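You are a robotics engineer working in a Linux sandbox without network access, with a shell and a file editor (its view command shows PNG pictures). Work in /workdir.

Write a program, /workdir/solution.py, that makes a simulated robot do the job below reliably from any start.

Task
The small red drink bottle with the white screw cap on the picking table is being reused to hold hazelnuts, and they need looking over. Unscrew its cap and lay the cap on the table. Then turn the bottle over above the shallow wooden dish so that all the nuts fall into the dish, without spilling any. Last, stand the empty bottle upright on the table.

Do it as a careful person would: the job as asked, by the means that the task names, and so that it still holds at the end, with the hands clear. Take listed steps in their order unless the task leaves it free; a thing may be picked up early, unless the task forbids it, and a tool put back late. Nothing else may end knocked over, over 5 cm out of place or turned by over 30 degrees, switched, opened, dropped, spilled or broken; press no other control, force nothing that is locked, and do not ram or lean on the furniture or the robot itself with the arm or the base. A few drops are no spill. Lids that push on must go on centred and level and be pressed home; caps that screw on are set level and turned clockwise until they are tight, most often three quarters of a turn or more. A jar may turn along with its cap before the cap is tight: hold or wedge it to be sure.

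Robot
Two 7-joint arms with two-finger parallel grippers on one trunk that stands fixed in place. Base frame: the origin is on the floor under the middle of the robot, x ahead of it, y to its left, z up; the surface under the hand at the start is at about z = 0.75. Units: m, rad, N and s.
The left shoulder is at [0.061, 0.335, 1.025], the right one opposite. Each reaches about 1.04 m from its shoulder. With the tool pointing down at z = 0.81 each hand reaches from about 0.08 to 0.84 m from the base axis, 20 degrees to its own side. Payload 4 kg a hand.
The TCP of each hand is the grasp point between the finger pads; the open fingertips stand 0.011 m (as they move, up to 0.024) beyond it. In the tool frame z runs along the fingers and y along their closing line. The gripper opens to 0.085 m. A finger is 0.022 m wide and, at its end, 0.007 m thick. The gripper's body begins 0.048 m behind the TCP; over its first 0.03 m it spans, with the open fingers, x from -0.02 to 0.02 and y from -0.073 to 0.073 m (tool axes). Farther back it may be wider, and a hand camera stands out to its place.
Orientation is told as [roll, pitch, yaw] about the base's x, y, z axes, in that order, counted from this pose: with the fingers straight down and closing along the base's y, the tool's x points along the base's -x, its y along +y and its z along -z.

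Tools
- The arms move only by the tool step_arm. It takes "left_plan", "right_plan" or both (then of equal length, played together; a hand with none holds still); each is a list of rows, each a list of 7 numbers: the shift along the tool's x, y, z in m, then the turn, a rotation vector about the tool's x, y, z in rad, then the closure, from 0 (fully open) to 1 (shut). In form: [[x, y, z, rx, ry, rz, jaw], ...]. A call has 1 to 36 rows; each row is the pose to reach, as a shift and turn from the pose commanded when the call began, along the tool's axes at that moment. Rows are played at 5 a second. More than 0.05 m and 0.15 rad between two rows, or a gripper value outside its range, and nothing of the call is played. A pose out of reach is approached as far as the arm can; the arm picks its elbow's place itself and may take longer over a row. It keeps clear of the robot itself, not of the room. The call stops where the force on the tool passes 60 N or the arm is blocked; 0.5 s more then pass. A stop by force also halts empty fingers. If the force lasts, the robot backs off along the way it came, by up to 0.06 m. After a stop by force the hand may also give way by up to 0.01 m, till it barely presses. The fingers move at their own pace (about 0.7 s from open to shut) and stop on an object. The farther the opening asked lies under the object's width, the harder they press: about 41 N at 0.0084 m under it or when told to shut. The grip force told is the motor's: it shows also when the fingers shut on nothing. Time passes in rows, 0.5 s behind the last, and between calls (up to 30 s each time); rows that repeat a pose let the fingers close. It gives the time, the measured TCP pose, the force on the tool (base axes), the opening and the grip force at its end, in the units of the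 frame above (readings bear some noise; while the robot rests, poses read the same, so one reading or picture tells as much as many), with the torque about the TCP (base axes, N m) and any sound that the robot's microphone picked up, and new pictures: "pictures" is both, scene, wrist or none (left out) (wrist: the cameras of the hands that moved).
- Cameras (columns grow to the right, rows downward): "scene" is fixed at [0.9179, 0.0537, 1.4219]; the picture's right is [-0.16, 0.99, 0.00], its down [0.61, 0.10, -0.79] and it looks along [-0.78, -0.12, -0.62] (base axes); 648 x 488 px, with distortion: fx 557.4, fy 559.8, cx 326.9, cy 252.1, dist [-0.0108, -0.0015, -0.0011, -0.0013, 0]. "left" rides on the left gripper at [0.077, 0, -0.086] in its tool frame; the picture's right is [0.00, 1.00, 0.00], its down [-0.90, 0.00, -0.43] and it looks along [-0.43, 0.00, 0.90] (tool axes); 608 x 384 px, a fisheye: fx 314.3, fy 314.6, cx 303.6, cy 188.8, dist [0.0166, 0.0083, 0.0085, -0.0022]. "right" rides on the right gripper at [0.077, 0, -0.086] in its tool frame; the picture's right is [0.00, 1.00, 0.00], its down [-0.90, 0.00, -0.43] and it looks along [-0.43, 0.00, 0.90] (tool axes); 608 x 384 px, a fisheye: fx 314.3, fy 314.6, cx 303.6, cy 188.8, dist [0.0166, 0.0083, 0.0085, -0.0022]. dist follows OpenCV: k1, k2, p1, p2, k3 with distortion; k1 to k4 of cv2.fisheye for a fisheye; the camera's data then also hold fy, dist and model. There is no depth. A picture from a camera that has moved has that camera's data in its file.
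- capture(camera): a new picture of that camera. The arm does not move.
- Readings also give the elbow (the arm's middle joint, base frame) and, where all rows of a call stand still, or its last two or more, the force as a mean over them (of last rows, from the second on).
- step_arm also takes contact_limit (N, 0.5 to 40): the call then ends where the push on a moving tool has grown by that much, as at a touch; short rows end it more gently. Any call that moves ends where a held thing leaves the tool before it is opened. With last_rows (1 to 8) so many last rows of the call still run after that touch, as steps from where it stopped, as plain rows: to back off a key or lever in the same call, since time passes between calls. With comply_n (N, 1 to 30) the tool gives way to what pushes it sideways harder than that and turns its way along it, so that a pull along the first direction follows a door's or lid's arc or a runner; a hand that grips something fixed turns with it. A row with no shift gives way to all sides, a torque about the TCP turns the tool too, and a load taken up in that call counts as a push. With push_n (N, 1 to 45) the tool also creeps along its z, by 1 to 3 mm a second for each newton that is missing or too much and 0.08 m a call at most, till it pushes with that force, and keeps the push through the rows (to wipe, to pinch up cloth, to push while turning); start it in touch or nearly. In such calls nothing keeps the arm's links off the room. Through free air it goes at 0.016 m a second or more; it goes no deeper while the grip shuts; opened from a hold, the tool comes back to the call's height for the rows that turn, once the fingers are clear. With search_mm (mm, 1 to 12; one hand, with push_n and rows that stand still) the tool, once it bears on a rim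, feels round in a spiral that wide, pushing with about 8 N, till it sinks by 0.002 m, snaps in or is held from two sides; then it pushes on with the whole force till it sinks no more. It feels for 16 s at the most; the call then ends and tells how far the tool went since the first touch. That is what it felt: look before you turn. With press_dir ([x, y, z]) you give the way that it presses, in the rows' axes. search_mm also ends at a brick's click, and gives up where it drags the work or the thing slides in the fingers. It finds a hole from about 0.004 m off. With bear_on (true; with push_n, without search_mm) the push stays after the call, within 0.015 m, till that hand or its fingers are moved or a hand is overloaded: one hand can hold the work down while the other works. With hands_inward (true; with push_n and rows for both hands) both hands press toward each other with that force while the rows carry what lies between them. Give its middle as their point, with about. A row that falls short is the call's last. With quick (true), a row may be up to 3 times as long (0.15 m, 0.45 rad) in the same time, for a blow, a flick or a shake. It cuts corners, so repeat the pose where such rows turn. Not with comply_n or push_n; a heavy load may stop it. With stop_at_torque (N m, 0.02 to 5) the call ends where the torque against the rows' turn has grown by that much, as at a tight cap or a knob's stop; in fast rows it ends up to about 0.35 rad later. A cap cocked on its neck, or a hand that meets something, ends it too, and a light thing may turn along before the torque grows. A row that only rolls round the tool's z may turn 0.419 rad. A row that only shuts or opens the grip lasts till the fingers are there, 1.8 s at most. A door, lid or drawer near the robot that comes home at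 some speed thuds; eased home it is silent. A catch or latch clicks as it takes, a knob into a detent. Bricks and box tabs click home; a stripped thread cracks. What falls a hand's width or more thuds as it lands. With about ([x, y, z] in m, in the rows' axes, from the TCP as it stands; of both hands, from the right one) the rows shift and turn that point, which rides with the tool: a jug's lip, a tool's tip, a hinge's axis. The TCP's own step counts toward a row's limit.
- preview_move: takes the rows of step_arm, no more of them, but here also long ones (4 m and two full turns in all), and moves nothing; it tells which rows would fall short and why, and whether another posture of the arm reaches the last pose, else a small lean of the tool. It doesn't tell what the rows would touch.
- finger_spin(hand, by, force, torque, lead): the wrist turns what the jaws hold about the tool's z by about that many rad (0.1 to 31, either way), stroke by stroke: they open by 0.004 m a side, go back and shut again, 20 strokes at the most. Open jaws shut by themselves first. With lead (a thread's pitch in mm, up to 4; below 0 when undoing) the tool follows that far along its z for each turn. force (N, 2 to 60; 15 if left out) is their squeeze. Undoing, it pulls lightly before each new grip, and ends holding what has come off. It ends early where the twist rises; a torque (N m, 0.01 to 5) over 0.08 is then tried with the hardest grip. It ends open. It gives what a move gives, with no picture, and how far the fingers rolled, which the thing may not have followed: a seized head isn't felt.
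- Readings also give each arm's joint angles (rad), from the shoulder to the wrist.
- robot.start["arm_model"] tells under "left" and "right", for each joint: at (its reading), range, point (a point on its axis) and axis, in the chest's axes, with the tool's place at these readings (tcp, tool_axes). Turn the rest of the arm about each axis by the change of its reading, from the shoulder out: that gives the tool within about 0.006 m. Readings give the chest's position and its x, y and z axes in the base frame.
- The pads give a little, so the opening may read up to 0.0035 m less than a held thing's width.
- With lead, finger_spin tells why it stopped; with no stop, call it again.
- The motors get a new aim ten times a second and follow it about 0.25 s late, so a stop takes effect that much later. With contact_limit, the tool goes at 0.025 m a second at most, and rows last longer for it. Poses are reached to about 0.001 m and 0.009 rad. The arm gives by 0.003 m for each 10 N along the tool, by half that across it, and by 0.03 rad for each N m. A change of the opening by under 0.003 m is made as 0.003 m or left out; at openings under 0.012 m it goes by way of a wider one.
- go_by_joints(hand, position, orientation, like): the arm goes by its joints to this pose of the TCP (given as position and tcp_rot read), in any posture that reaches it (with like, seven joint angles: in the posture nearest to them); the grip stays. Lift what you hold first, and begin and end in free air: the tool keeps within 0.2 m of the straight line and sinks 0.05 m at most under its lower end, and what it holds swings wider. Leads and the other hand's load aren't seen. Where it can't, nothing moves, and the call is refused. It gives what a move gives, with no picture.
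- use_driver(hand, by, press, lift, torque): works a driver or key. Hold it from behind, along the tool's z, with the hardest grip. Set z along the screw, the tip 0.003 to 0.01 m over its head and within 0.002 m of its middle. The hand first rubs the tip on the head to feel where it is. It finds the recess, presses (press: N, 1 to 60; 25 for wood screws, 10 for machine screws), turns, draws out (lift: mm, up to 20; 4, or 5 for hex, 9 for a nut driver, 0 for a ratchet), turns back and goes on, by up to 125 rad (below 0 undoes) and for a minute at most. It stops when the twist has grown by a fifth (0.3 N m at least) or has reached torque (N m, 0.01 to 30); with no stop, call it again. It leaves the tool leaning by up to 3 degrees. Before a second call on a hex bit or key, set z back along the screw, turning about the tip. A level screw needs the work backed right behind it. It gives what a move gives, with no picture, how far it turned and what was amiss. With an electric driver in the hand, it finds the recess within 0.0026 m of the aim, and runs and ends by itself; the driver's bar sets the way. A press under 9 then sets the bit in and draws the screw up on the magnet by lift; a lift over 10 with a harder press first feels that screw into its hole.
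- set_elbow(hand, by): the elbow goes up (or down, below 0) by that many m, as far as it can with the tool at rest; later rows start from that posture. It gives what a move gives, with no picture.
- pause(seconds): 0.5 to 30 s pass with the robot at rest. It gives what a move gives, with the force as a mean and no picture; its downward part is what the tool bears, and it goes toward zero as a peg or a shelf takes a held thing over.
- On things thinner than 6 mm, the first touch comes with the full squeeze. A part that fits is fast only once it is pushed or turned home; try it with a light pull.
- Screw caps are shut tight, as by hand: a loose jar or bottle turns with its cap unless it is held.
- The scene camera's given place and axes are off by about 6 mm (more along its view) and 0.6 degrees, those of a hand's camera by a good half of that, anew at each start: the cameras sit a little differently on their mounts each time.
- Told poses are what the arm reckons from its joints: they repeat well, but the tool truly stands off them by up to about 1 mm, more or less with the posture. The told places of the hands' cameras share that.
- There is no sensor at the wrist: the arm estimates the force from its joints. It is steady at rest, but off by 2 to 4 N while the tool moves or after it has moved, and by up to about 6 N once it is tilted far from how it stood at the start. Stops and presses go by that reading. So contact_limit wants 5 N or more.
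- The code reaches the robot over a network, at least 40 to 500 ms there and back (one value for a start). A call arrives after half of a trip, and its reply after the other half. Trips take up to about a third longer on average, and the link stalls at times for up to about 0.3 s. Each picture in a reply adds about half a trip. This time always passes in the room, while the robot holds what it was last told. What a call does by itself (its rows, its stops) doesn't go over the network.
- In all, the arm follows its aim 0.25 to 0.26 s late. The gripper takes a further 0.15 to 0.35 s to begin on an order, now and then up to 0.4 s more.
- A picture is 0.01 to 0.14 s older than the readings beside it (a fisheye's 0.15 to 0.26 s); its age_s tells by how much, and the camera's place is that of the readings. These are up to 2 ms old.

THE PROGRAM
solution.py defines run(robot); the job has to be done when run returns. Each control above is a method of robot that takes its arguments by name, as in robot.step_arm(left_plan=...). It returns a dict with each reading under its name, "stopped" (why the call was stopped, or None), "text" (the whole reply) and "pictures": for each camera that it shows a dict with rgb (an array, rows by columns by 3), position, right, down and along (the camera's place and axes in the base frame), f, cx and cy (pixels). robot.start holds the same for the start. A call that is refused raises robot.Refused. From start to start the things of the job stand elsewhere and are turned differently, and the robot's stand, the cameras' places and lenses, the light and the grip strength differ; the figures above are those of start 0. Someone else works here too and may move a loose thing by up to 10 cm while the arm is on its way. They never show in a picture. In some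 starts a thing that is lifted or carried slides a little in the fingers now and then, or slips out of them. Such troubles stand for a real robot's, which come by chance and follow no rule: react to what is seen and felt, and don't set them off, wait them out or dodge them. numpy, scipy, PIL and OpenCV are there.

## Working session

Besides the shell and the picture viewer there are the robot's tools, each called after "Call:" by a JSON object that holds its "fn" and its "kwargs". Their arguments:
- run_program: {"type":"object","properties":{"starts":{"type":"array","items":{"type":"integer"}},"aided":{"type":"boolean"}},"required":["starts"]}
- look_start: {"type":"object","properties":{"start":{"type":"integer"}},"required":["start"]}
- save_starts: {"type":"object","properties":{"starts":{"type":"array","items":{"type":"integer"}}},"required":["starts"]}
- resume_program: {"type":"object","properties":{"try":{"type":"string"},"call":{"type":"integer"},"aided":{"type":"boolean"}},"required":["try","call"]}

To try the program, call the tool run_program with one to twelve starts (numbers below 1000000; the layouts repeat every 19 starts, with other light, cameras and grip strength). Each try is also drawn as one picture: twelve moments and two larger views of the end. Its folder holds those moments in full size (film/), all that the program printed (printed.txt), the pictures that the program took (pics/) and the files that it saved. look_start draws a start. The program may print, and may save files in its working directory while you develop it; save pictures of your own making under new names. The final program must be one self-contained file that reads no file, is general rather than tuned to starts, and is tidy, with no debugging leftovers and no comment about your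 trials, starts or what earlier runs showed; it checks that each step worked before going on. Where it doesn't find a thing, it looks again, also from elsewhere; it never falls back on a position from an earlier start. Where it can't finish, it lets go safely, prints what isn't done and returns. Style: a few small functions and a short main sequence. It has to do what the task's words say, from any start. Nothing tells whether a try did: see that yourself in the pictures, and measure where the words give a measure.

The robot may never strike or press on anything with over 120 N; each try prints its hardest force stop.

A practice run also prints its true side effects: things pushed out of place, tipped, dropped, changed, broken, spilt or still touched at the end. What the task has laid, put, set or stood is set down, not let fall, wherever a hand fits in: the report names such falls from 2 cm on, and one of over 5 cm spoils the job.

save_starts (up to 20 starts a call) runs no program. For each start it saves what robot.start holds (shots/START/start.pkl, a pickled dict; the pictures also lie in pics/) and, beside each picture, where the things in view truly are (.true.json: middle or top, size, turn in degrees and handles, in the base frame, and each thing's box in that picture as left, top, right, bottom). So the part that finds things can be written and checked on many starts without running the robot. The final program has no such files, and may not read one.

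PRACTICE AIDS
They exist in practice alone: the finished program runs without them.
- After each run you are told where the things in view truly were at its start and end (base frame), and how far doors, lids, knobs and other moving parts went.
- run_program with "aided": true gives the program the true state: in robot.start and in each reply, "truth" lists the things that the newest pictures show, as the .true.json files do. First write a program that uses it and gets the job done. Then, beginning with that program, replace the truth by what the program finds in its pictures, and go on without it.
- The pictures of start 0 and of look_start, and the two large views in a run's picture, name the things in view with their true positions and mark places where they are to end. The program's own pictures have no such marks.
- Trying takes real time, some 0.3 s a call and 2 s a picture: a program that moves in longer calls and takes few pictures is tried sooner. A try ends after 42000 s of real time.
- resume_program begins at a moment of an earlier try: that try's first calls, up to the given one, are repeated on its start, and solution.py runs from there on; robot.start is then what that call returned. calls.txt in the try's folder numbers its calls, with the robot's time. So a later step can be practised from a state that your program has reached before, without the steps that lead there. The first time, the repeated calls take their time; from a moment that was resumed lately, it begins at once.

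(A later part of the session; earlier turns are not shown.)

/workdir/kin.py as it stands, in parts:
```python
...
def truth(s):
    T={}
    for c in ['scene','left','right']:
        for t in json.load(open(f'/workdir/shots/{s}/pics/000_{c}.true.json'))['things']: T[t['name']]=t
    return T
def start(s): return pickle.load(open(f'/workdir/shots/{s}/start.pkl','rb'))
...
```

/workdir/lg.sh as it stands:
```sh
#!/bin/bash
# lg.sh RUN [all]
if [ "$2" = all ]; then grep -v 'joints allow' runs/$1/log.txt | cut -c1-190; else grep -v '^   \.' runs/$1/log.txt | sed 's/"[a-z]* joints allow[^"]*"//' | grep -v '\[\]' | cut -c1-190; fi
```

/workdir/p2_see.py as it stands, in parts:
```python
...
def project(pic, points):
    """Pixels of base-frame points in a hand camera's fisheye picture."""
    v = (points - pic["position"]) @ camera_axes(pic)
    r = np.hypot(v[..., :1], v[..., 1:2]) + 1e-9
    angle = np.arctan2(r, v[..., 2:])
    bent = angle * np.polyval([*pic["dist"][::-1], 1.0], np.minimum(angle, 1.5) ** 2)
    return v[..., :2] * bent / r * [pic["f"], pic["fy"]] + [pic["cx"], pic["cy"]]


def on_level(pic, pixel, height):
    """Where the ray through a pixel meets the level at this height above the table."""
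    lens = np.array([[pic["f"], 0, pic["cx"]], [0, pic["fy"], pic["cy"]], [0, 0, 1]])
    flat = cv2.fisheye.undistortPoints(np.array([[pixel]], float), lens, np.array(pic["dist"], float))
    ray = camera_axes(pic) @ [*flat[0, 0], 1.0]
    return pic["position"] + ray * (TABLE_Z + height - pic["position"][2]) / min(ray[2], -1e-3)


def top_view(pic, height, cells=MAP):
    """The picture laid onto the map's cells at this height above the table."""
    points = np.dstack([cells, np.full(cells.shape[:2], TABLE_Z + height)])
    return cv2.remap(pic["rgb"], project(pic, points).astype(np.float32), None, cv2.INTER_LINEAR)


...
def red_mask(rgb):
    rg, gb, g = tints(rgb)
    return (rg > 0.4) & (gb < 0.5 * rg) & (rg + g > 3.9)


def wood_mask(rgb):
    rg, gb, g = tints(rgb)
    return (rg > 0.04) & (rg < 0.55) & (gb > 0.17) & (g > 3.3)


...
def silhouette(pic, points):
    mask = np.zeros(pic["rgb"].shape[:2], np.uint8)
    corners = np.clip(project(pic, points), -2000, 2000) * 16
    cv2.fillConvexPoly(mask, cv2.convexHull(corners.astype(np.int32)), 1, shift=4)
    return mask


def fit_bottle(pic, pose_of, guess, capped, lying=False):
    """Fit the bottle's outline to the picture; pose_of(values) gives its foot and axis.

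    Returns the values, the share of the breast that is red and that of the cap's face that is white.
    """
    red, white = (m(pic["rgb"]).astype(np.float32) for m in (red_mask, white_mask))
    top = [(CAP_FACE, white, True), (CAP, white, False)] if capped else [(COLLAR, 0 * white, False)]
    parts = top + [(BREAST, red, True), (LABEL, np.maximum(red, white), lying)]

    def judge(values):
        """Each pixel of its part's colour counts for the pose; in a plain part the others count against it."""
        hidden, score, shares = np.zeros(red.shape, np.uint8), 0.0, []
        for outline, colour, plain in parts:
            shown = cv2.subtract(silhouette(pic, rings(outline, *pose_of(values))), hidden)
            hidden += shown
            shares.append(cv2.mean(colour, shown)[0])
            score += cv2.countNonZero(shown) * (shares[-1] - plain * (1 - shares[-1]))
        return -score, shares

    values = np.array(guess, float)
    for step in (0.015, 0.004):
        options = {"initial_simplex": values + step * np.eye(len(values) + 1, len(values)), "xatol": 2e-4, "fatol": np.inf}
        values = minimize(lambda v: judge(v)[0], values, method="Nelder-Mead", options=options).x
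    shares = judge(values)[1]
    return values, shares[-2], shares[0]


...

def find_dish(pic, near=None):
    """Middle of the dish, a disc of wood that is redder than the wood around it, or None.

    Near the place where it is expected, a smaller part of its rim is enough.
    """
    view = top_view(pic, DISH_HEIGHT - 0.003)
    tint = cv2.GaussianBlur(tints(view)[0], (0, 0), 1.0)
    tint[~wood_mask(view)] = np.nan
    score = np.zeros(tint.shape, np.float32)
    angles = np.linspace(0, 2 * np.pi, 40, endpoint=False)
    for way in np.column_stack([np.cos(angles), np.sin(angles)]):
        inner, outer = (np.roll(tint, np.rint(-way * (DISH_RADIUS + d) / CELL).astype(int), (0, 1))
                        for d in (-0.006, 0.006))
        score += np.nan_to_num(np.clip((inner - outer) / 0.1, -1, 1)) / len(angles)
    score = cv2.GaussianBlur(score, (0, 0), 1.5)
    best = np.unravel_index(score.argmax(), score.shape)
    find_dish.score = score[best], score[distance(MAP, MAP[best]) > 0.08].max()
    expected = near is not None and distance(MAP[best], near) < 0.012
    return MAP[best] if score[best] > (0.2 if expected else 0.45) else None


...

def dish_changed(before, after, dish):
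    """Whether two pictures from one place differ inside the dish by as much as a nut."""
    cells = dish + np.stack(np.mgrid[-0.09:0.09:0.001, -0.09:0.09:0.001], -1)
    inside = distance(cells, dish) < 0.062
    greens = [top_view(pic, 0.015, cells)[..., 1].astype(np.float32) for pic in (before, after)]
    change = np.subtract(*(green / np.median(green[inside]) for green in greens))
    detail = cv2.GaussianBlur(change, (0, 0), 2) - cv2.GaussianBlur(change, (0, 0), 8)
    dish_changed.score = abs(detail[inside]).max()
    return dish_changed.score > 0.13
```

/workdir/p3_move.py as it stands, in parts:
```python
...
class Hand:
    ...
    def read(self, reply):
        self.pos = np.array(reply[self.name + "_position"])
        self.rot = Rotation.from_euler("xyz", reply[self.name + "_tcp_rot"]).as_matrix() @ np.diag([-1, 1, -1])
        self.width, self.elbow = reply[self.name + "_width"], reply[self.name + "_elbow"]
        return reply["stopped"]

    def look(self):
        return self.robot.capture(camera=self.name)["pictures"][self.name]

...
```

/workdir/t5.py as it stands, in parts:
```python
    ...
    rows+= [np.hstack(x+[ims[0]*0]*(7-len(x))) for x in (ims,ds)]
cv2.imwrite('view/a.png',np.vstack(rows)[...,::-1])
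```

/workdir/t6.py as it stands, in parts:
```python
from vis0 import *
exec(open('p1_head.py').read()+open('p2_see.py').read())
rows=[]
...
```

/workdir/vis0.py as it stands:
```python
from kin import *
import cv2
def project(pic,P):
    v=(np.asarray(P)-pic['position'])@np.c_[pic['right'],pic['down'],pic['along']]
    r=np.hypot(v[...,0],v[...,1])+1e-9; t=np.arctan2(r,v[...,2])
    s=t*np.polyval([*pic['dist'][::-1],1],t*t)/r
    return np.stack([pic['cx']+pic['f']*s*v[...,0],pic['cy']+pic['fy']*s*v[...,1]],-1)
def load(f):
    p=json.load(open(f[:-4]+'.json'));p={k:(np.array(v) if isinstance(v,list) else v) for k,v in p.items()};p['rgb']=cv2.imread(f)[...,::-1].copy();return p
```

```bash
cd /workdir
./lg.sh 014_start68 all | sed -n '48,75p'; echo; ./lg.sh 014_start73 | grep -v approach; echo; ./lg.sh 014_start61 all | grep -B3 -A2 'out of reach'
```

```text
  dish 47 [-5. -3.] [0.74 0.17] 
   . 48 step_arm 125.8 L [ 31.15 -27.    91.05] 0.052 [-0.3, -1.0, -1.4] R [ 33.51 -39.06 105.01] 0.0699 [0.8, 0.5, 1.1] e 1.174
  over 48 est [-12.  -0.   5.] 17 err mm [ 4.  1. -1.] tilt 162 161 q [ 0.3  1.2 -0.6  1.8 -1.7  0.9 -0.1]
   . 49 step_arm 130.6 L [ 26.08 -23.17  87.26] 0.052 [-0.6, 0.8, -2.7] R [ 33.51 -39.06 105.01] 0.0699 [0.7, 0.7, 1.1] e 1.2889
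   . 50 step_arm 131.9 L [ 28.96 -14.35  85.23] 0.0524 [-1.7, -0.6, -2.6] R [ 33.51 -39.06 105.01] 0.0699 [0.6, 0.6, 1.1] e 1.2799
  hold 51 est [-13.  -0.   9.] 17 err mm [ 4. -0. -1.] tilt 52 52 q [ 0.4  0.9 -0.2  2.1 -1.7  1.   2. ]
  dish 51 [-5. -3.] [0.89 0.18] 
   . 52 step_arm 133.3 L [ 28.96 -14.4   87.31] 0.0524 [-0.8, 0.4, -2.3] R [ 33.51 -39.06 105.01] 0.0699 [0.7, 0.7, 1.0] e 1.299
## call 53 step_arm ['stopped in row 11 (left hand): the held thing left the tool; the commanded pose is now the measured one'] 0.0055 0.0699
   . 53 step_arm 136.1 L [47.75  4.08 88.59] 0.0055 [0.1, 1.0, 1.1] R [ 33.52 -39.05 105.01] 0.0699 [0.1, 1.2, 1.3] e 1.283
   . 54 step_arm 138.1 L [47.76  4.07 88.6 ] 0.0851 [1.6, 0.4, 1.7] R [ 33.51 -39.06 105.01] 0.0699 [0.1, 1.1, 1.3] e 1.283
   . 55 step_arm 139.3 L [47.66  4.11 97.03] 0.0851 [-1.1, -0.3, -0.4] R [ 33.51 -39.06 105.01] 0.0699 [0.1, 1.5, 1.2] e 1.3438
   . 56 step_arm 140.1 L [47.69  4.13 99.89] 0.0851 [-0.1, -1.1, -0.1] R [ 33.51 -39.06 105.01] 0.0699 [0.0, 1.6, 1.2] e 1.3611
   . 57 step_arm 144.4 L [ 42.21  -1.04 113.1 ] 0.0851 [1.7, -0.4, -0.1] R [ 33.51 -39.06 105.01] 0.0699 [0.4, 1.9, 0.2] e 1.4248
   . 59 step_arm 148.5 L [39.   32.84 98.54] 0.0851 [0.3, 0.8, -0.6] R [ 33.51 -39.06 105.01] 0.0699 [1.1, 0.9, -0.2] e 1.2819
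  approach 60 [28.5 22.7] [0.69 0.  ] [0.321, 0.218, 0.778]
   . 61 step_arm 149.7 L [39.   32.84 98.49] 0.0851 [0.3, 0.6, -0.1] R [ 33.52 -39.04 105.01] 0.0699 [1.1, 0.8, -0.2] e 1.2829
   . 62 step_arm 150.5 L [ 39.06  32.89 100.01] 0.0851 [0.1, -0.5, 0.5] R [ 33.51 -39.06 105.01] 0.0699 [1.0, 0.9, -0.2] e 1.2891
   . 63 step_arm 154.3 L [ 30.39  19.55 113.03] 0.0851 [-0.5, -0.3, -1.0] R [ 33.51 -39.05 105.02] 0.0699 [0.5, 1.4, -0.8] e 1.446
   . 65 step_arm 158.1 L [37.75 30.65 98.54] 0.0851 [-0.2, 0.6, 0.4] R [ 33.51 -39.06 105.01] 0.0699 [0.3, 0.9, -0.8] e 1.285
  approach 66 [-12.6 -12.2] [0.47 0.  ] [0.321, 0.218, 0.778]
   . 67 step_arm 159.5 L [35.92 30.01 89.01] 0.0851 [-0.3, 0.5, 1.0] R [ 33.51 -39.06 105.01] 0.0699 [0.2, 0.9, -0.7] e 1.227
  approach 68 None [0.29 0.  ] [0.321, 0.218, 0.778]
   . 69 step_arm 160.7 L [35.95 30.03 89.1 ] 0.0851 [-0.1, 0.6, 1.6] R [ 33.51 -39.06 105.01] 0.0699 [0.2, 0.8, -0.8] e 1.2291
   . 70 step_arm 161.9 L [35.97 30.06 96.95] 0.0851 [-1.0, -0.3, -0.2] R [ 33.51 -39.05 105.01] 0.0699 [0.1, 0.8, -0.8] e 1.2842
   . 71 step_arm 162.7 L [ 36.    30.07 100.11] 0.0851 [-0.6, -0.3, -0.1] R [ 33.51 -39.06 105.01] 0.0699 [-0.1, 0.8, -1.0] e 1.304
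   . 72 step_arm 166.3 L [ 29.09  17.69 112.97] 0.0851 [-1.0, -0.7, -1.2] R [ 33.5  -39.05 105.02] 0.0699 [-1.0, 1.6, -0.6] e 1.4449
   . 74 step_arm 170.1 L [37.23 29.87 98.39] 0.0851 [0.4, -0.3, 1.9] R [ 33.51 -39.06 105.01] 0.0699 [-0.6, 1.1, -0.2] e 1.2831

  dish 22 [1. 8.] [0.91 0.16] 
  hold 24 est [-0. -0.  0.] 12 err mm [1. 0. 2.] tilt 0 0 q [-0.5  1.2 -0.3  1.8 -0.6  1.3  2.8]
 down 25 foot mm 0
  cap 31 [ 0.8 -5.5] [0.96 1.  ] 
  cap 33 [2.4 4.7] [0.94 1.  ] 
  capmean 33 [ 1.6 -0.4] [0.94 1.  ] 
  capdown 42 [1. 6.] [0.95 0.38] 
  dish 44 [1. 8.] [0.9  0.16] 
  hold 47 est [-2. -1. -7.] 12 err mm [3. 1. 9.] tilt 53 53 q [-0.3  1.  -0.2  2.1 -1.   1.1  2. ]
  dish 47 [1. 8.] [0.89 0.16] 
  dish 49 [1. 8.] [0.74 0.17] 
  over 50 est [-2. -1. -7.] 12 err mm [ 2.  1. 10.] tilt 165 165 q [-0.1  1.1 -0.3  2.  -1.3  1.3 -0.2]
  hold 53 est [-2. -1. -6.] 13 err mm [3. 1. 8.] tilt 53 53 q [-0.3  1.  -0.2  2.2 -1.   1.   2. ]
  dish 53 [1. 8.] [0.89 0.16] 
  dish 55 [1. 8.] [0.71 0.16] 
  over 56 est [-2. -1. -6.] 13 err mm [7. 1. 9.] tilt 166 164 q [-0.1  1.1 -0.3  2.  -1.3  1.3 -0.2]
  hold 59 est [ 3. -1. -6.] 12 err mm [3. 1. 8.] tilt 54 53 q [-0.3  1.  -0.2  2.1 -1.   1.   2. ]
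  dish 59 [1. 8.] [0.89 0.18] 
  dish 61 [1. 8.] [0.71 0.16] 
  over 62 est [ 3. -1. -6.] 12 err mm [2. 1. 9.] tilt 166 165 q [-0.1  1.1 -0.3  2.  -1.3  1.3 -0.2]
  hold 65 est [ 8. -1. -5.] 11 err mm [2. 1. 8.] tilt 55 54 q [-0.3  1.  -0.2  2.2 -1.   1.   2. ]
  dish 65 [1. 8.] [0.89 0.18] 
  hold 67 est [ 8. -1. -5.] 11 err mm [3. 1. 9.] tilt 2 0 q [-0.6  1.2 -0.4  1.8 -0.6  1.3  2.7]
 down 68 foot mm 0
  final 73 [-0.2 -0.9] [0.96 0.  ] 

  dish 35 [-3. -3.] [0.9  0.16] 
   . 36 step_arm 93.0 L [30.18 -6.07 87.32] 0.052 [1.5, -4.7, -3.4] R [ 37.34 -40.81 105.07] 0.0704 [-0.4, 1.0, 0.2] e 1.185
   . 37 step_arm 95.8 L [ 37.49 -17.44  84.12] 0.052 [3.4, -2.4, -2.5] R [ 37.34 -40.81 105.07] 0.0704 [-0.3, 1.0, 0.2] e 1.1949
## call 38 set_elbow ['left hand out of reach, approached as far as the arm can: row 1'] 0.052 0.0704
   . 38 set_elbow 97.9 L [ 37.49 -17.45  84.07] 0.052 [1.4, -3.7, -3.5] R [ 37.34 -40.81 105.07] 0.0704 [-0.4, 1.0, 0.1] e 1.265
  hold 39 est [-7. -1. -1.] 14 err mm [ 4. -0.  1.] tilt 53 53 q [ 0.5  1.  -0.2  2.  -1.9  1.   2. ]
```

View /workdir/runs/014_start68/film.png

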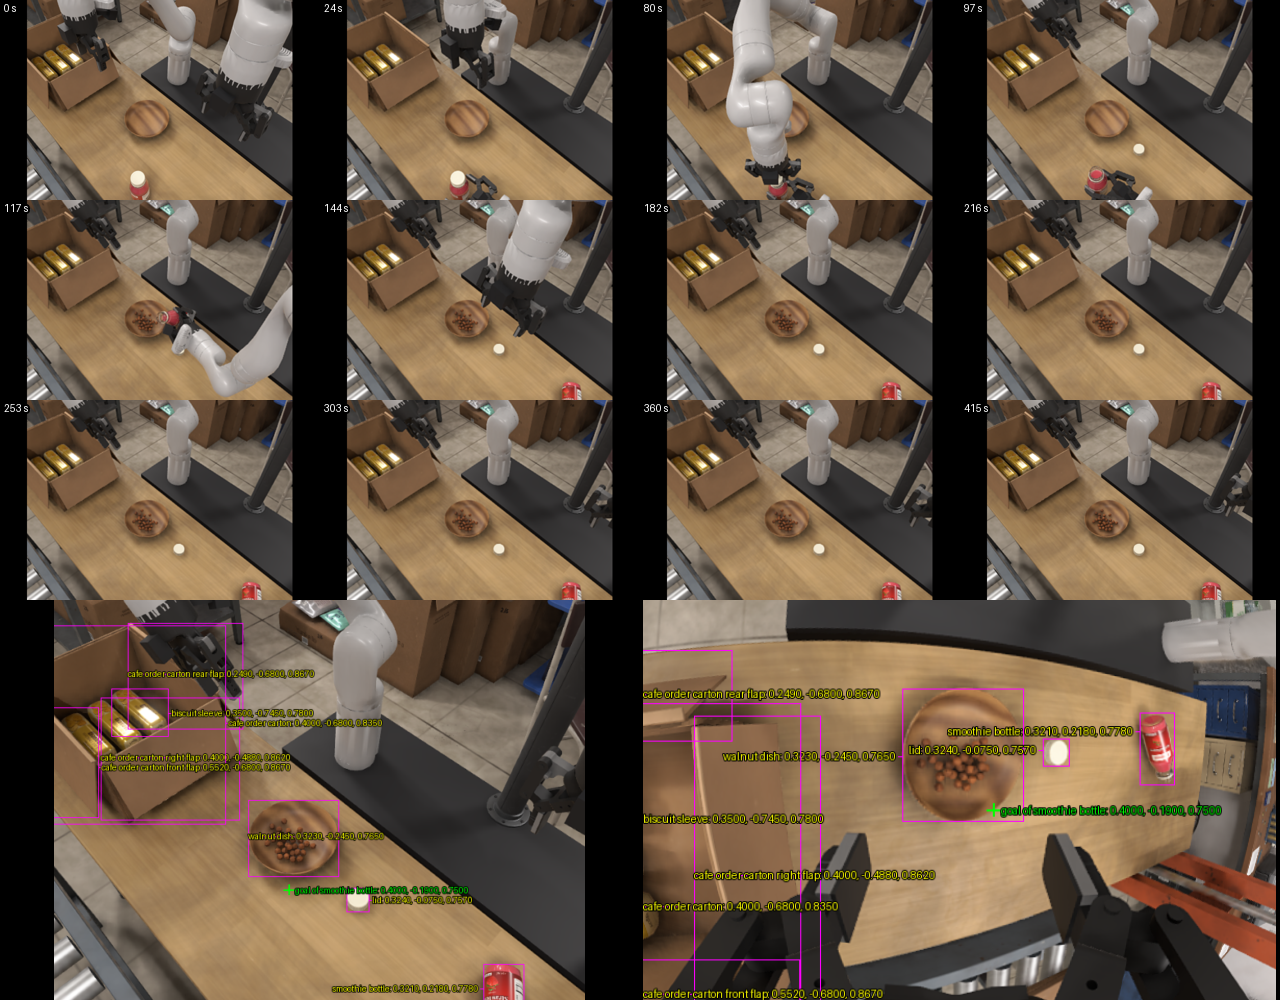

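```bash
cd /workdir && cat > crops.py <<'E'
# crops.py RUN... : dish crops of the right camera's pictures from the watching pose (show poses only unless ALL=1)
import sys,glob,os
from vis0 import *
exec(open('p1_head.py').read()+open('p2_see.py').read())
rows=[]
for R in sys.argv[1:]:
    ps=[load(f) for f in sorted(glob.glob(f'runs/{R}/pics/*_right.png'))]
    n=[sum(np.linalg.norm(p['position']-q['position'])<0.004 for q in ps) for p in ps]
    k=ps[len(n)-1-int(np.argmax(n[::-1]))]['position'];ps=[p for p in ps if np.linalg.norm(p['position']-k)<0.004]
    sc=[]
    for p in ps: find_dish(p); sc.append(find_dish.score[0])
    d=find_dish(ps[int(np.argmax(sc))])
    if not os.environ.get('ALL'): ps=[p for p,s in zip(ps,sc) if s>max(sc)-0.07][-4:]
    cells=d+np.stack(np.mgrid[-0.105:0.105:0.001,-0.105:0.105:0.001],-1)
    ims=[top_view(p,.015,cells) for p in ps][:6]
    cv2.putText(ims[0],R[4:],(2,12),0,.45,(255,255,0))
    rows.append(np.hstack(ims+[ims[0]*0]*(6-len(ims))))
cv2.imwrite('view/a.png',np.vstack(rows)[...,::-1])
E
python3 crops.py 014_start73 014_start60 014_start63
```

```text
(no output)
```

View /workdir/view/a.png

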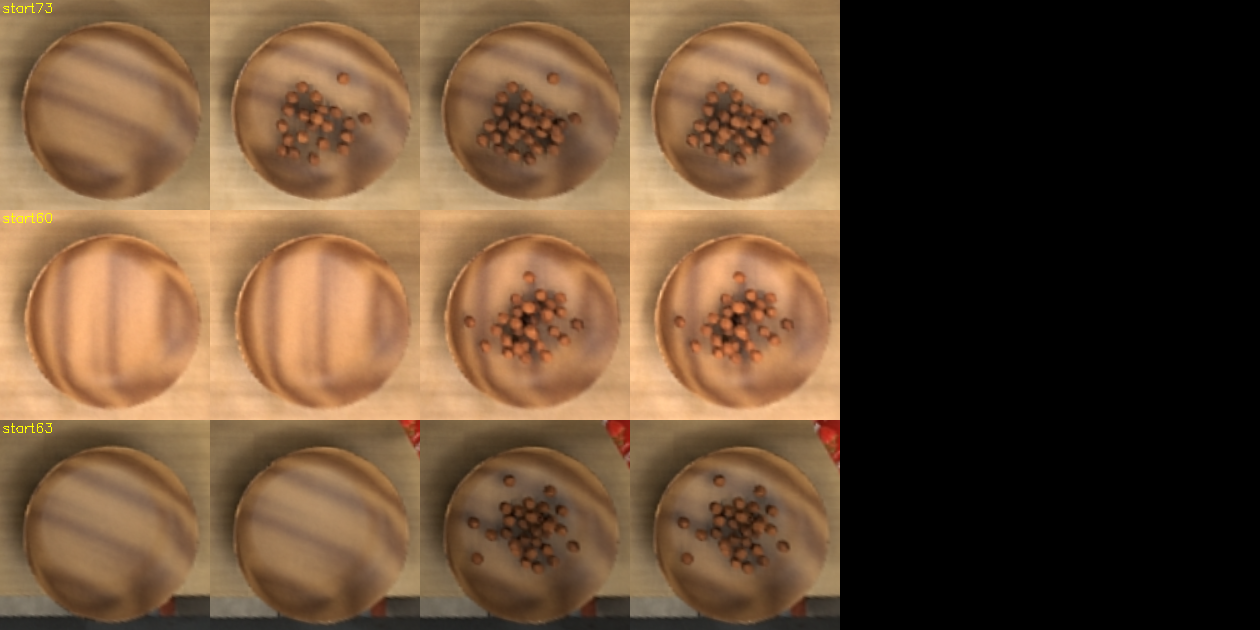

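```bash
cd /workdir && for r in runs/01[34]_*; do echo -n "$r: "; grep approach $r/log.txt | head -5 | sed 's/.*\] \[/[/' | uniq | tr '\n' ' '; grep -c 'dish moved' $r/log.txt; done; python3 -c "
from kin import *
print(truth(0)['smoothie bottle']);print(truth(0)['lid']);print(truth(0)['walnut dish'])"; ls runs/014_start68/pics | tail -8; sed -n '50,60p' runs/014_start68/calls.txt
```

```text
runs/013_start14: [0.645, 0.096, 0.824] 0
runs/013_start15: [0.625, 0.286, 0.824] 0
runs/013_start2: [0.399, -0.067, 0.824] 0
runs/013_start9: [0.249, 0.074, 0.824] 0
runs/014_start60: [0.553, 0.103, 0.824] 0
runs/014_start61: [0.305, -0.061, 0.824] 0
runs/014_start62: [0.394, 0.248, 0.824] 0
runs/014_start63: [0.348, 0.105, 0.824] 0
runs/014_start64: [0.496, 0.095, 0.824] 0
runs/014_start65: [0.499, 0.209, 0.824] 0
runs/014_start67: [0.315, 0.071, 0.824] 0
runs/014_start68: [0.526, -0.053, 0.824] 0
runs/014_start69: [0.297, 0.194, 0.824] 0
runs/014_start70: [0.581, 0.215, 0.824] 0
runs/014_start73: [0.459, 0.223, 0.824] 0
runs/014_start74: [0.422, 0.187, 0.824] 0
{'name': 'smoothie bottle', 'centre': [0.554, 0.02, 0.824], 'size': [0.056, 0.056, 0.148], 'yaw': 69.0, 'tilt': 0, 'foot_top_z': [0.75, 0.898], 'box': [406, 166, 463, 232]}
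{'name': 'lid', 'centre': [0.554, 0.02, 0.894], 'size': [0.041, 0.041, 0.015], 'yaw': 69.0, 'tilt': 0, 'foot_top_z': [0.886, 0.901], 'box': [438, 208, 471, 241]}
{'name': 'walnut dish', 'centre': [0.301, -0.015, 0.765], 'size': [0.17, 0.166, 0.031], 'yaw': -36.0, 'tilt': 0, 'foot_top_z': [0.75, 0.781], 'box': [357, -44, 486, 87]}
274_left.json
274_left.png
280_left.json
280_left.png
282_left.json
282_left.png
286_left.json
286_left.png
50 131.9 s step_arm
51 132.0 s capture
52 133.3 s step_arm
53 136.1 s step_arm
54 138.1 s step_arm
55 139.3 s step_arm
56 140.1 s step_arm
57 144.4 s step_arm
58 144.5 s capture
59 148.5 s step_arm
60 148.6 s capture
```

```bash
cd /workdir && mkdir -p old && cp p[1-5]_*.py old/ && cat > p1_head.py <<'E'
"""Unscrew the bottle, pour its hazelnuts into the dish and stand it on the table again.

The left hand holds the bottle from the side; the right hand works the cap and watches the dish.
Lengths are in m, and heights count from the table top.
"""
from collections import namedtuple

import cv2
import numpy as np
from scipy.optimize import minimize
from scipy.spatial.transform import Rotation

UP = np.array([0.0, 0.0, 1.0])
TABLE_Z = 0.75

# The things. Outlines are (radius, height above the bottle's foot).
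LABEL = [(0.025, 0.002), (0.027, 0.01), (0.027, 0.035), (0.027, 0.06), (0.027, 0.085)]
BREAST = [(0.026, 0.085), (0.0235, 0.102), (0.018, 0.118)]
COLLAR = [(0.017, 0.122), (0.0195, 0.129), (0.0195, 0.135)]
CAP = COLLAR + [(0.0203, 0.137), (0.0203, 0.149)]
CAP_FACE = [(0.019, 0.151)]
MOUTH_HEIGHT, CAP_HEIGHT = 0.148, 0.015
BODY_WIDTH, CAP_WIDTH = 0.053, 0.0405
DISH_RADIUS, DISH_HEIGHT = 0.084, 0.031

# The robot.
SHOULDER = {"left": np.array([0.06, 0.335]), "right": np.array([0.06, -0.335])}
POSTURE = [-0.15, 0.22, -0.6, 1.4, 0.1, 1.6, 2.7]
FINGERS_DOWN = np.diag([-1.0, 1.0, -1.0])
OPEN = 0.085
# Points in the fingers, linkage, camera and wrist, in the tool's frame.
GRIPPER = np.vstack([np.stack(np.meshgrid(*np.linspace(low, high, 5).T), -1).reshape(-1, 3) for low, high in [
    ([-0.012, -0.04, -0.03], [0.012, 0.04, 0.022]), ([-0.02, -0.068, -0.09], [0.02, 0.068, -0.03]),
    ([0.055, -0.022, -0.11], [0.1, 0.022, -0.065]), ([-0.065, -0.025, -0.13], [0, 0.025, -0.08]),
    ([0, -0.047, -0.2], [0.085, 0.047, -0.15]), ([-0.04, -0.04, -0.35], [0.04, 0.04, -0.1])]])

# How the bottle is handled. The approach lists how far behind and above the grip the hand stops to look.
GRIP_HEIGHT, GRIP_PITCH, CAP_GRIP_HEIGHT, CARRY_HEIGHT = 0.068, np.radians(12), 0.158, 0.05
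APPROACH = [(0.13, 0.14), (0.11, 0.05), (0.09, 0), (0.055, 0), (0, 0)]

# Cells of the map of the table.
CELL = 0.002
MAP = np.stack(np.meshgrid(np.arange(0.1, 1.0, CELL), np.arange(-0.7, 0.7, CELL), indexing="ij"), -1)

# A pose of the bottle, how well it explains a picture, and how red its breast and how white its cap are there.
Fit = namedtuple("Fit", "foot axis score red white")


class Failed(Exception):
    """A step did not work."""


# ---------------------------------------------------------------- geometry

def unit(v):
    return v / np.linalg.norm(v)


def distance(a, b):
    """Distance in the plane of the table."""
    return np.linalg.norm(np.asarray(a)[..., :2] - np.asarray(b)[..., :2], axis=-1)


def above(xy, height=0.0):
    return np.array([xy[0], xy[1], TABLE_Z + height])


def level(heading):
    return np.array([np.cos(heading), np.sin(heading), 0.0])


def turn(vector):
    return Rotation.from_rotvec(vector).as_matrix()


def rings(outline, foot, axis):
    """Points on a round thing with this outline."""
    a = unit(np.cross(axis, [0.31, 0.73, 0.61]))
    t = np.linspace(0, 2 * np.pi, 32, endpoint=False)[:, None]
    circle = np.cos(t) * a + np.sin(t) * np.cross(axis, a)
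    return np.vstack([foot + h * axis + r * circle for r, h in outline])


def downward(yaw=0.0):
    return turn(yaw * UP) @ FINGERS_DOWN


def across(axis, ahead, pitch=GRIP_PITCH):
    """Fingers ahead and across this axis, pitched toward its foot, with the camera on the side of its top."""
    return np.column_stack([axis, np.cross(ahead, axis), ahead]) @ turn([0, -pitch, 0])


def heading_to(xy, wrist_reach=0.44):
    """Heading in which the level left hand comes to a place with its wrist this far from the shoulder."""
    way, hand = xy[:2] - SHOULDER["left"], 0.305
    far = np.linalg.norm(way)
    corner = np.arccos(np.clip((far ** 2 + hand ** 2 - wrist_reach ** 2) / (2 * far * hand), -0.5, 0.9))
    return np.arctan2(way[1], way[0]) - corner


E
python3 - <<'E'
s=open('/workdir/p2_see.py').read()
a=s.index('def fit_bottle'); b=s.index('def find_dish')
s=s[:a]+'''def fit_bottle(pic, pose_of, guess, capped, in_full_view=True):
    """Fit the bottle's outline to the picture; pose_of(values) gives its foot and axis."""
    red, white = (mask(pic["rgb"]).astype(np.float32) for mask in (red_mask, white_mask))
    top = [(CAP_FACE, white, True), (CAP, white, False)] if capped else [(COLLAR, 0 * white, False)]
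    parts = top + [(BREAST, red, True), (LABEL, np.maximum(red, white), in_full_view)]

    def judge(values):
        """Each pixel of its part's colour counts for the pose; in a plain part the others count against it."""
        hidden, score, shares = np.zeros(red.shape, np.uint8), 0.0, []
        for outline, colour, plain in parts:
            shown = cv2.subtract(silhouette(pic, rings(outline, *pose_of(values))), hidden)
            hidden += shown
            shares.append(cv2.mean(colour, shown)[0])
            score += cv2.countNonZero(shown) * (shares[-1] - plain * (1 - shares[-1]))
        return Fit(*pose_of(values), score, shares[-2], max(shares[:-2]))

    values = np.array(guess, float)
    for step in (0.015, 0.004):
        simplex = values + step * np.eye(len(values) + 1, len(values))
        options = {"initial_simplex": simplex, "xatol": 2e-4, "fatol": np.inf}
        values = minimize(lambda v: -judge(v).score, values, method="Nelder-Mead", options=options).x
    return judge(values)


def standing(values):
    return above(values), UP


def lying(values):
    """Foot and axis from the place of the grip and the heading, which is given as an arc of the foot."""
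    axis = level(values[2] / GRIP_HEIGHT)
    return above(values, 0.028) - GRIP_HEIGHT * axis, axis


def blobs(mask, least):
    """Middles of the mask's patches, the largest first."""
    _, _, stats, middles = cv2.connectedComponentsWithStats(mask.astype(np.uint8))
    return [middles[i] for i in 1 + np.argsort(-stats[1:, 4]) if stats[i, 4] >= least]


def on_table(pic, xy):
    """Whether this place is on the map and the picture shows wood round it."""
    pixels = project(pic, rings([(0.06, 0)], above(xy), UP)).astype(np.float32)
    wood = cv2.remap(wood_mask(pic["rgb"]).astype(np.float32), pixels[None], None, cv2.INTER_NEAREST)
    return (xy > MAP[0, 0]).all() and (xy < MAP[-1, -1]).all() and wood.mean() > 0.3


def find_bottle(pic, capped):
    """The fit of the bottle, standing or lying on the table, or None."""
    for pixel in blobs(red_mask(pic["rgb"]), 40):
        high, low = on_level(pic, pixel, 0.09), on_level(pic, pixel, 0.04)
        if on_table(pic, high):
            fits = [fit_bottle(pic, standing, high, capped)]
            fits += [fit_bottle(pic, lying, [*low, GRIP_HEIGHT * k * np.pi / 3], capped) for k in range(6)]
            best = max(fits, key=lambda fit: fit.score)
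            if best.red > 0.6 and (best.white > 0.6 or not capped):
                return best
    return None


def check_bottle(pic, near, capped):
    """The exact place of the bottle if it stands about where it is expected, else None."""
    fit = fit_bottle(pic, standing, near, capped, in_full_view=False)
    check_bottle.score = fit.red, fit.white
    return fit.foot[:2] if fit.red > 0.6 and distance(fit.foot, near) < 0.02 else None


'''+s[b:]
s=s.replace('''    return pic["position"] + ray * (TABLE_Z + height - pic["position"][2]) / min(ray[2], -1e-3)''','''    return pic["position"][:2] + ray[:2] * (TABLE_Z + height - pic["position"][2]) / min(ray[2], -1e-3)''')
a=s.index('def dish_changed')
s=s[:a]+'''def nut_pattern(pic, dish):
    """Light and shade of the size of a nut, inside the dish."""
    cells = dish + np.stack(np.mgrid[-0.09:0.09:0.001, -0.09:0.09:0.001], -1)
    inside = distance(cells, dish) < 0.062
    green = top_view(pic, 0.015, cells)[..., 1].astype(np.float32)
    detail = cv2.GaussianBlur(green, (0, 0), 2) - cv2.GaussianBlur(green, (0, 0), 8)
    return detail[inside] / np.median(green[inside])


'''
open('/workdir/p2_see.py','w').write(s)
E
cat > t7.py <<'E'
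import sys,glob,time
from vis0 import *
exec(open('p1_head.py').read()+open('p2_see.py').read())
np.set_printoptions(precision=2,suppress=True)
for f in sorted(glob.glob('runs/014_start68/pics/*_left.png'))[-60::7]:
    p=load(f);t=time.time();r=find_bottle(p,False)
    print(f[-12:],p['position'],None if r is None else (np.round(r.foot+.074*r.axis,3).tolist(),r.axis,round(r.score),round(r.red,2)),round(time.time()-t,1))
for R in ['014_start73','014_start60','014_start63','013_start14']:
    ps=[load(f) for f in sorted(glob.glob(f'runs/{R}/pics/*_right.png'))]
    n=[sum(np.linalg.norm(p['position']-q['position'])<0.004 for q in ps) for p in ps]
    k=ps[int(np.argmax(n))]['position'];ps=[p for p in ps if np.linalg.norm(p['position']-k)<0.004]
    d=find_dish(ps[0]);print(R,np.array([abs(nut_pattern(p,d)).max() for p in ps]))
E
python3 t7.py
```

```text
092_left.png [0.41 0.36 1.08] ([0.322, 0.215, 0.778], array([0.84, 0.54, 0.  ]), 4176, 0.95) 0.5
117_left.png [0.21 0.15 1.22] ([0.327, 0.219, 0.778], array([0.83, 0.55, 0.  ]), 2276, 0.83) 0.5
140_left.png [0.41 0.36 1.08] ([0.322, 0.215, 0.778], array([0.85, 0.53, 0.  ]), 4110, 0.95) 0.5
162_left.png [0.39 0.36 0.98] ([0.324, 0.218, 0.778], array([0.85, 0.53, 0.  ]), 6320, 0.92) 0.6
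186_left.png [0.41 0.36 1.08] ([0.322, 0.216, 0.778], array([0.84, 0.54, 0.  ]), 4113, 0.95) 0.6
209_left.png [0.22 0.17 1.22] ([0.325, 0.219, 0.778], array([0.84, 0.54, 0.  ]), 2288, 0.86) 0.6
230_left.png [0.39 0.36 0.98] ([0.324, 0.217, 0.778], array([0.85, 0.53, 0.  ]), 6305, 0.92) 0.6
253_left.png [0.41 0.36 1.08] ([0.322, 0.216, 0.778], array([0.85, 0.53, 0.  ]), 4098, 0.94) 0.5
274_left.png [0.39 0.36 0.98] ([0.323, 0.217, 0.778], array([0.85, 0.53, 0.  ]), 6337, 0.93) 0.5
014_start73 [0.14 0.14 0.15 0.58 0.32 0.93 0.39 0.92 0.39]
014_start60 [0.13 0.12 0.13 0.43 0.39 0.73 0.39]
014_start63 [0.15 0.16 0.84 0.38 1.08 0.38]
013_start14 [0.13 0.12 0.12 0.6  0.35 0.75 0.34]
```

```bash
cd /workdir && cat > t8.py <<'E'
import sys,glob,time
from vis0 import *
from multiprocessing import Pool
exec(open('p1_head.py').read()+open('p2_see.py').read())
np.set_printoptions(precision=2,suppress=True)
def f(a):
    s,c,capped=a;p=start(s)['pictures'][c];r=find_bottle(p,capped);t=np.array(truth(s)['smoothie bottle']['centre'])
    px=project(p,np.array([t+[0,0,.075],t-[0,0,.07]]));inview=((px>10)&(px<[598,300])).all()
    return s,c,capped,inview,None if r is None else (round(distance(r.foot,t)*1000),int(r.axis[2]),round(r.red,2),round(r.white,2))
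R=Pool(4).map(f,[(s,c,k) for s in range(59) for c in('left','right') for k in (True,False)])
ok=[r for r in R if r[4] and r[4][0]<12 and r[4][1]==1]
print(len(R),len(ok),'min red',min(r[4][2] for r in ok),'min white',min(r[4][3] for r in ok if r[2]))
print('bad',[r for r in R if r[4] and r not in ok]);print('missed',[r for r in R if not r[4] and r[3]])
E
timeout 500 python3 t8.py
```

```text
236 121 min red 0.65 min white 0.6
bad [(0, 'left', False, np.True_, (102, 0, 0.74, 0.0)), (0, 'right', False, np.True_, (121, 0, 0.96, 0.0)), (1, 'left', False, np.True_, (95, 0, 0.71, 0.0)), (1, 'right', False, np.True_, (139, 0, 0.98, 0.0)), (2, 'right', False, np.True_, (11, 0, 0.97, 0.0)), (3, 'left', False, np.True_, (118, 0, 0.92, 0.0)), (3, 'right', True, np.True_, (30, 0, 0.62, 1.0)), (3, 'right', False, np.True_, (131, 0, 0.82, 0.0)), (7, 'left', False, np.True_, (86, 0, 0.68, 0.0)), (7, 'right', False, np.False_, (13, 1, 0.97, 0.0)), (8, 'left', False, np.True_, (97, 0, 0.73, 0.0)), (9, 'right', False, np.True_, (127, 0, 0.98, 0.0)), (11, 'right', False, np.True_, (129, 0, 0.99, 0.0)), (13, 'left', False, np.True_, (118, 0, 0.96, 0.0)), (14, 'left', False, np.True_, (114, 0, 0.92, 0.0)), (14, 'right', False, np.True_, (12, 1, 0.96, 0.0)), (15, 'left', True, np.False_, (126, 0, 0.99, 0.68)), (15, 'left', False, np.False_, (120, 0, 0.97, 0.0)), (16, 'right', True, np.True_, (12, 1, 0.96, 1.0)), (18, 'right', False, np.True_, (122, 0, 0.99, 0.0)), (19, 'left', False, np.True_, (120, 0, 0.93, 0.0)), (19, 'right', False, np.True_, (120, 0, 0.97, 0.0)), (20, 'left', False, np.True_, (110, 0, 0.93, 0.0)), (20, 'right', False, np.True_, (137, 0, 0.98, 0.0)), (21, 'right', False, np.True_, (109, 0, 0.92, 0.0)), (22, 'left', False, np.True_, (115, 0, 0.97, 0.0)), (22, 'right', True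, np.True_, (12, 1, 0.93, 1.0)), (22, 'right', False, np.True_, (12, 1, 0.94, 0.0)), (23, 'left', True, np.False_, (429, 0, 0.65, 0.66)), (23, 'left', False, np.False_, (427, 0, 0.67, 0.0)), (23, 'right', False, np.True_, (113, 0, 0.94, 0.0)), (24, 'right', False, np.True_, (29, 0, 0.98, 0.0)), (25, 'left', True, np.True_, (315, 0, 0.67, 0.96)), (25, 'left', False, np.True_, (321, 0, 0.67, 0.0)), (26, 'left', False, np.True_, (88, 0, 0.66, 0.0)), (27, 'left', False, np.True_, (94, 0, 0.67, 0.0)), (28, 'right', False, np.True_, (131, 0, 0.99, 0.0)), (30, 'left', False, np.True_, (106, 0, 0.88, 0.0)), (31, 'right', False, np.True_, (112, 0, 0.85, 0.0)), (32, 'left', True, np.True_, (113, 0, 0.94, 0.62)), (32, 'left', False, np.True_, (111, 0, 0.93, 0.0)), (32, 'right', True, np.True_, (12, 1, 0.96, 0.97)), (33, 'left', False, np.True_, (121, 0, 0.97, 0.0)), (34, 'left', False, np.True_, (107, 0, 0.93, 0.0)), (36, 'right', False, np.True_, (119, 0, 0.93, 0.0)), (38, 'left', False, np.True_, (109, 0, 0.9, 0.0)), (38, 'right', False, np.True_, (139, 0, 0.99, 0.0)), (39, 'left', False, np.True_, (111, 0, 0.93, 0.0)), (39, 'right', False, np.True_, (135, 0, 0.99, 0.0)), (40, 'right', False, np.True_, (136, 0, 0.99, 0.0)), (41, 'left', False, np.True_, (93, 0, 0.74, 0.0)), (41, 'right', False, np.True_, (131, 0, 0.99, 0.0)), (42, 'left', True, np.False_, (438, 0, 0.74, 0.76)), (42, 'left', False, np.False_, (434, 0, 0.73, 0.0)), (45, 'left', False, np.True_, (88, 0, 0.66, 0.0)), (46, 'left', False, np.True_, (101, 0, 0.81, 0.0)), (49, 'left', False, np.True_, (95, 0, 0.68, 0.0)), (50, 'right', False, np.False_, (130, 0, 0.96, 0.0)), (51, 'left', True, np.True_, (118, 0, 0.94, 0.65)), (51, 'left', False, np.True_, (117, 0, 0.93, 0.0)), (51, 'right', False, np.True_, (136, 0, 1.0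, 0.0)), (52, 'left', True, np.False_, (128, 0, 0.99, 0.67)), (52, 'left', False, np.False_, (125, 0, 0.99, 0.0)), (53, 'left', False, np.True_, (117, 0, 0.97, 0.0)), (54, 'left', False, np.True_, (89, 0, 0.6, 0.0)), (55, 'right', False, np.True_, (125, 0, 0.96, 0.0)), (56, 'right', False, np.True_, (140, 0, 1.0, 0.0)), (57, 'left', False, np.True_, (97, 0, 0.7, 0.0)), (57, 'right', True, np.True_, (13, 1, 0.92, 1.0)), (57, 'right', False, np.True_, (128, 0, 0.96, 0.0)), (58, 'left', False, np.True_, (112, 0, 0.91, 0.0))]
missed [(2, 'left', False, np.True_, None), (5, 'left', False, np.True_, None), (6, 'left', True, np.True_, None), (6, 'left', False, np.True_, None), (9, 'left', True, np.True_, None), (9, 'left', False, np.True_, None), (11, 'left', False, np.True_, None), (13, 'left', True, np.True_, None), (16, 'left', False, np.True_, None), (17, 'left', False, np.True_, None), (18, 'left', False, np.True_, None), (21, 'left', False, np.True_, None), (24, 'left', False, np.True_, None), (31, 'left', True, np.True_, None), (31, 'left', False, np.True_, None), (33, 'left', True, np.True_, None), (34, 'left', True, np.True_, None), (35, 'left', False, np.True_, None), (36, 'left', False, np.True_, None), (37, 'left', False, np.True_, None), (40, 'left', False, np.True_, None), (44, 'left', False, np.True_, None), (48, 'left', False, np.True_, None), (50, 'left', False, np.True_, None), (53, 'left', True, np.True_, None), (55, 'left', False, np.True_, None), (56, 'left', False, np.True_, None)]
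```

```bash
cd /workdir && python3 - <<'E'
s=open('/workdir/p2_see.py').read()
a=s.index('def fit_bottle'); b=s.index('def standing')
s=s[:a]+'''def fit_bottle(pics, pose_of, guess, capped, in_full_view=True):
    """Fit the bottle's outline to the pictures; pose_of(values) gives its foot and axis."""
    red, white = (np.vstack([mask(pic["rgb"]) for pic in pics]).astype(np.float32) for mask in (red_mask, white_mask))
    top = [(CAP_FACE, white, True), (CAP, white, False)] if capped else [(COLLAR, 0 * white, False)]
    parts = top + [(BREAST, red, True), (LABEL, np.maximum(red, white), in_full_view)]

    def judge(values):
        """Each pixel of its part's colour counts for the pose; in a plain part the others count against it."""
        hidden, score, shares = np.zeros(red.shape, np.uint8), 0.0, []
        for outline, colour, plain in parts:
            points = rings(outline, *pose_of(values))
            shown = cv2.subtract(np.vstack([silhouette(pic, points) for pic in pics]), hidden)
            hidden += shown
            shares.append(cv2.mean(colour, shown)[0])
            score += cv2.countNonZero(shown) * (shares[-1] - plain * (1 - shares[-1]))
        return Fit(*pose_of(values), score, shares[-2], max(shares[:-2]))

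    values = np.array(guess, float)
    for step in (0.015, 0.004):
        simplex = values + step * np.eye(len(values) + 1, len(values))
        options = {"initial_simplex": simplex, "xatol": 2e-4, "fatol": np.inf}
        values = minimize(lambda v: -judge(v).score, values, method="Nelder-Mead", options=options).x
    return judge(values)


'''+s[b:]
a=s.index('def find_bottle'); b=s.index('def find_dish')
s=s[:a]+'''def find_bottle(pics, capped, V=True):
    """The fit of the bottle, or None. It takes views from two places to tell whether it stands or lies."""
    for pixel in blobs(red_mask(pics[0]["rgb"]), 40):
        high, low = on_level(pics[0], pixel, 0.09), on_level(pics[0], pixel, 0.04)
        if on_table(pics[0], high):
            fits = [fit_bottle(pics, standing, high, capped, V)]
            fits += [fit_bottle(pics, lying, [*low, GRIP_HEIGHT * k * np.pi / 3], capped, V) for k in range(6)]
            best = max(fits, key=lambda fit: fit.score)
            find_bottle.score = fits[0].score / max(f.score for f in fits[1:]), best.red, best.white
            if best.red > 0.6 and (best.white > 0.5 or not capped):
                return best
    return None


def check_bottle(pic, near, capped):
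    """The exact place of the bottle if it stands about where it is expected, else None."""
    fit = fit_bottle([pic], standing, near, capped, in_full_view=False)
    check_bottle.score = fit.red, fit.white
    return fit.foot[:2] if fit.red > 0.6 and distance(fit.foot, near) < 0.02 else None


'''+s[b:]
open('/workdir/p2_see.py','w').write(s)
E
cat > t8.py <<'E'
import sys,glob,time
from vis0 import *
from multiprocessing import Pool
cv2.setNumThreads(1)
exec(open('p1_head.py').read()+open('p2_see.py').read())
np.set_printoptions(precision=2,suppress=True)
def f(a):
    s,V=a;P=start(s)['pictures'];ps=[P['left'],P['right']];t=np.array(truth(s)['smoothie bottle']['centre'])
    inview=[bool(((px>10)&(px<[598,300])).all()) for px in (project(p,np.array([t+[0,0,.075],t-[0,0,.07]])) for p in ps)]
    if not all(inview): return None
    find_bottle.score=None;r=find_bottle(ps,True,V)
    return s,None if r is None else (round(distance(r.foot,t)*1000),int(r.axis[2])),find_bottle.score
for V in (True,False):
    R=[r for r in Pool(4).map(f,[(s,V) for s in range(59)]) if r]
    ok=[r for r in R if r[1] and r[1][0]<12 and r[1][1]==1]
    print(V,len(R),len(ok),'min',np.min([r[2] for r in ok],0),np.median([r[2] for r in ok],0));print('bad',[(r[0],r[1],np.array(r[2])) for r in R if r not in ok])
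    ps=[load(f'runs/014_start68/pics/{n}_left.png') for n in('117','092')]
    r=find_bottle(ps,False,V);print(r,find_bottle.score)
E
timeout 550 python3 t8.py
```

```text
True 42 42 min [1.27 0.78 0.81] [3.41 0.89 0.98]
bad []
Fit(foot=array([0.26, 0.18, 0.78]), axis=array([0.84, 0.54, 0.  ]), score=6286.0, red=0.8723735408560311, white=0.0) (0.2869869551384028, 0.8723735408560311, 0.0)
False 42 42 min [1.35 0.79 0.82] [1.78 0.9  0.98]
bad []
Fit(foot=array([0.26, 0.18, 0.78]), axis=array([0.84, 0.54, 0.  ]), score=6739.0, red=0.8862837045720985, white=0.0) (0.30805757530790917, 0.8862837045720985, 0.0)
```

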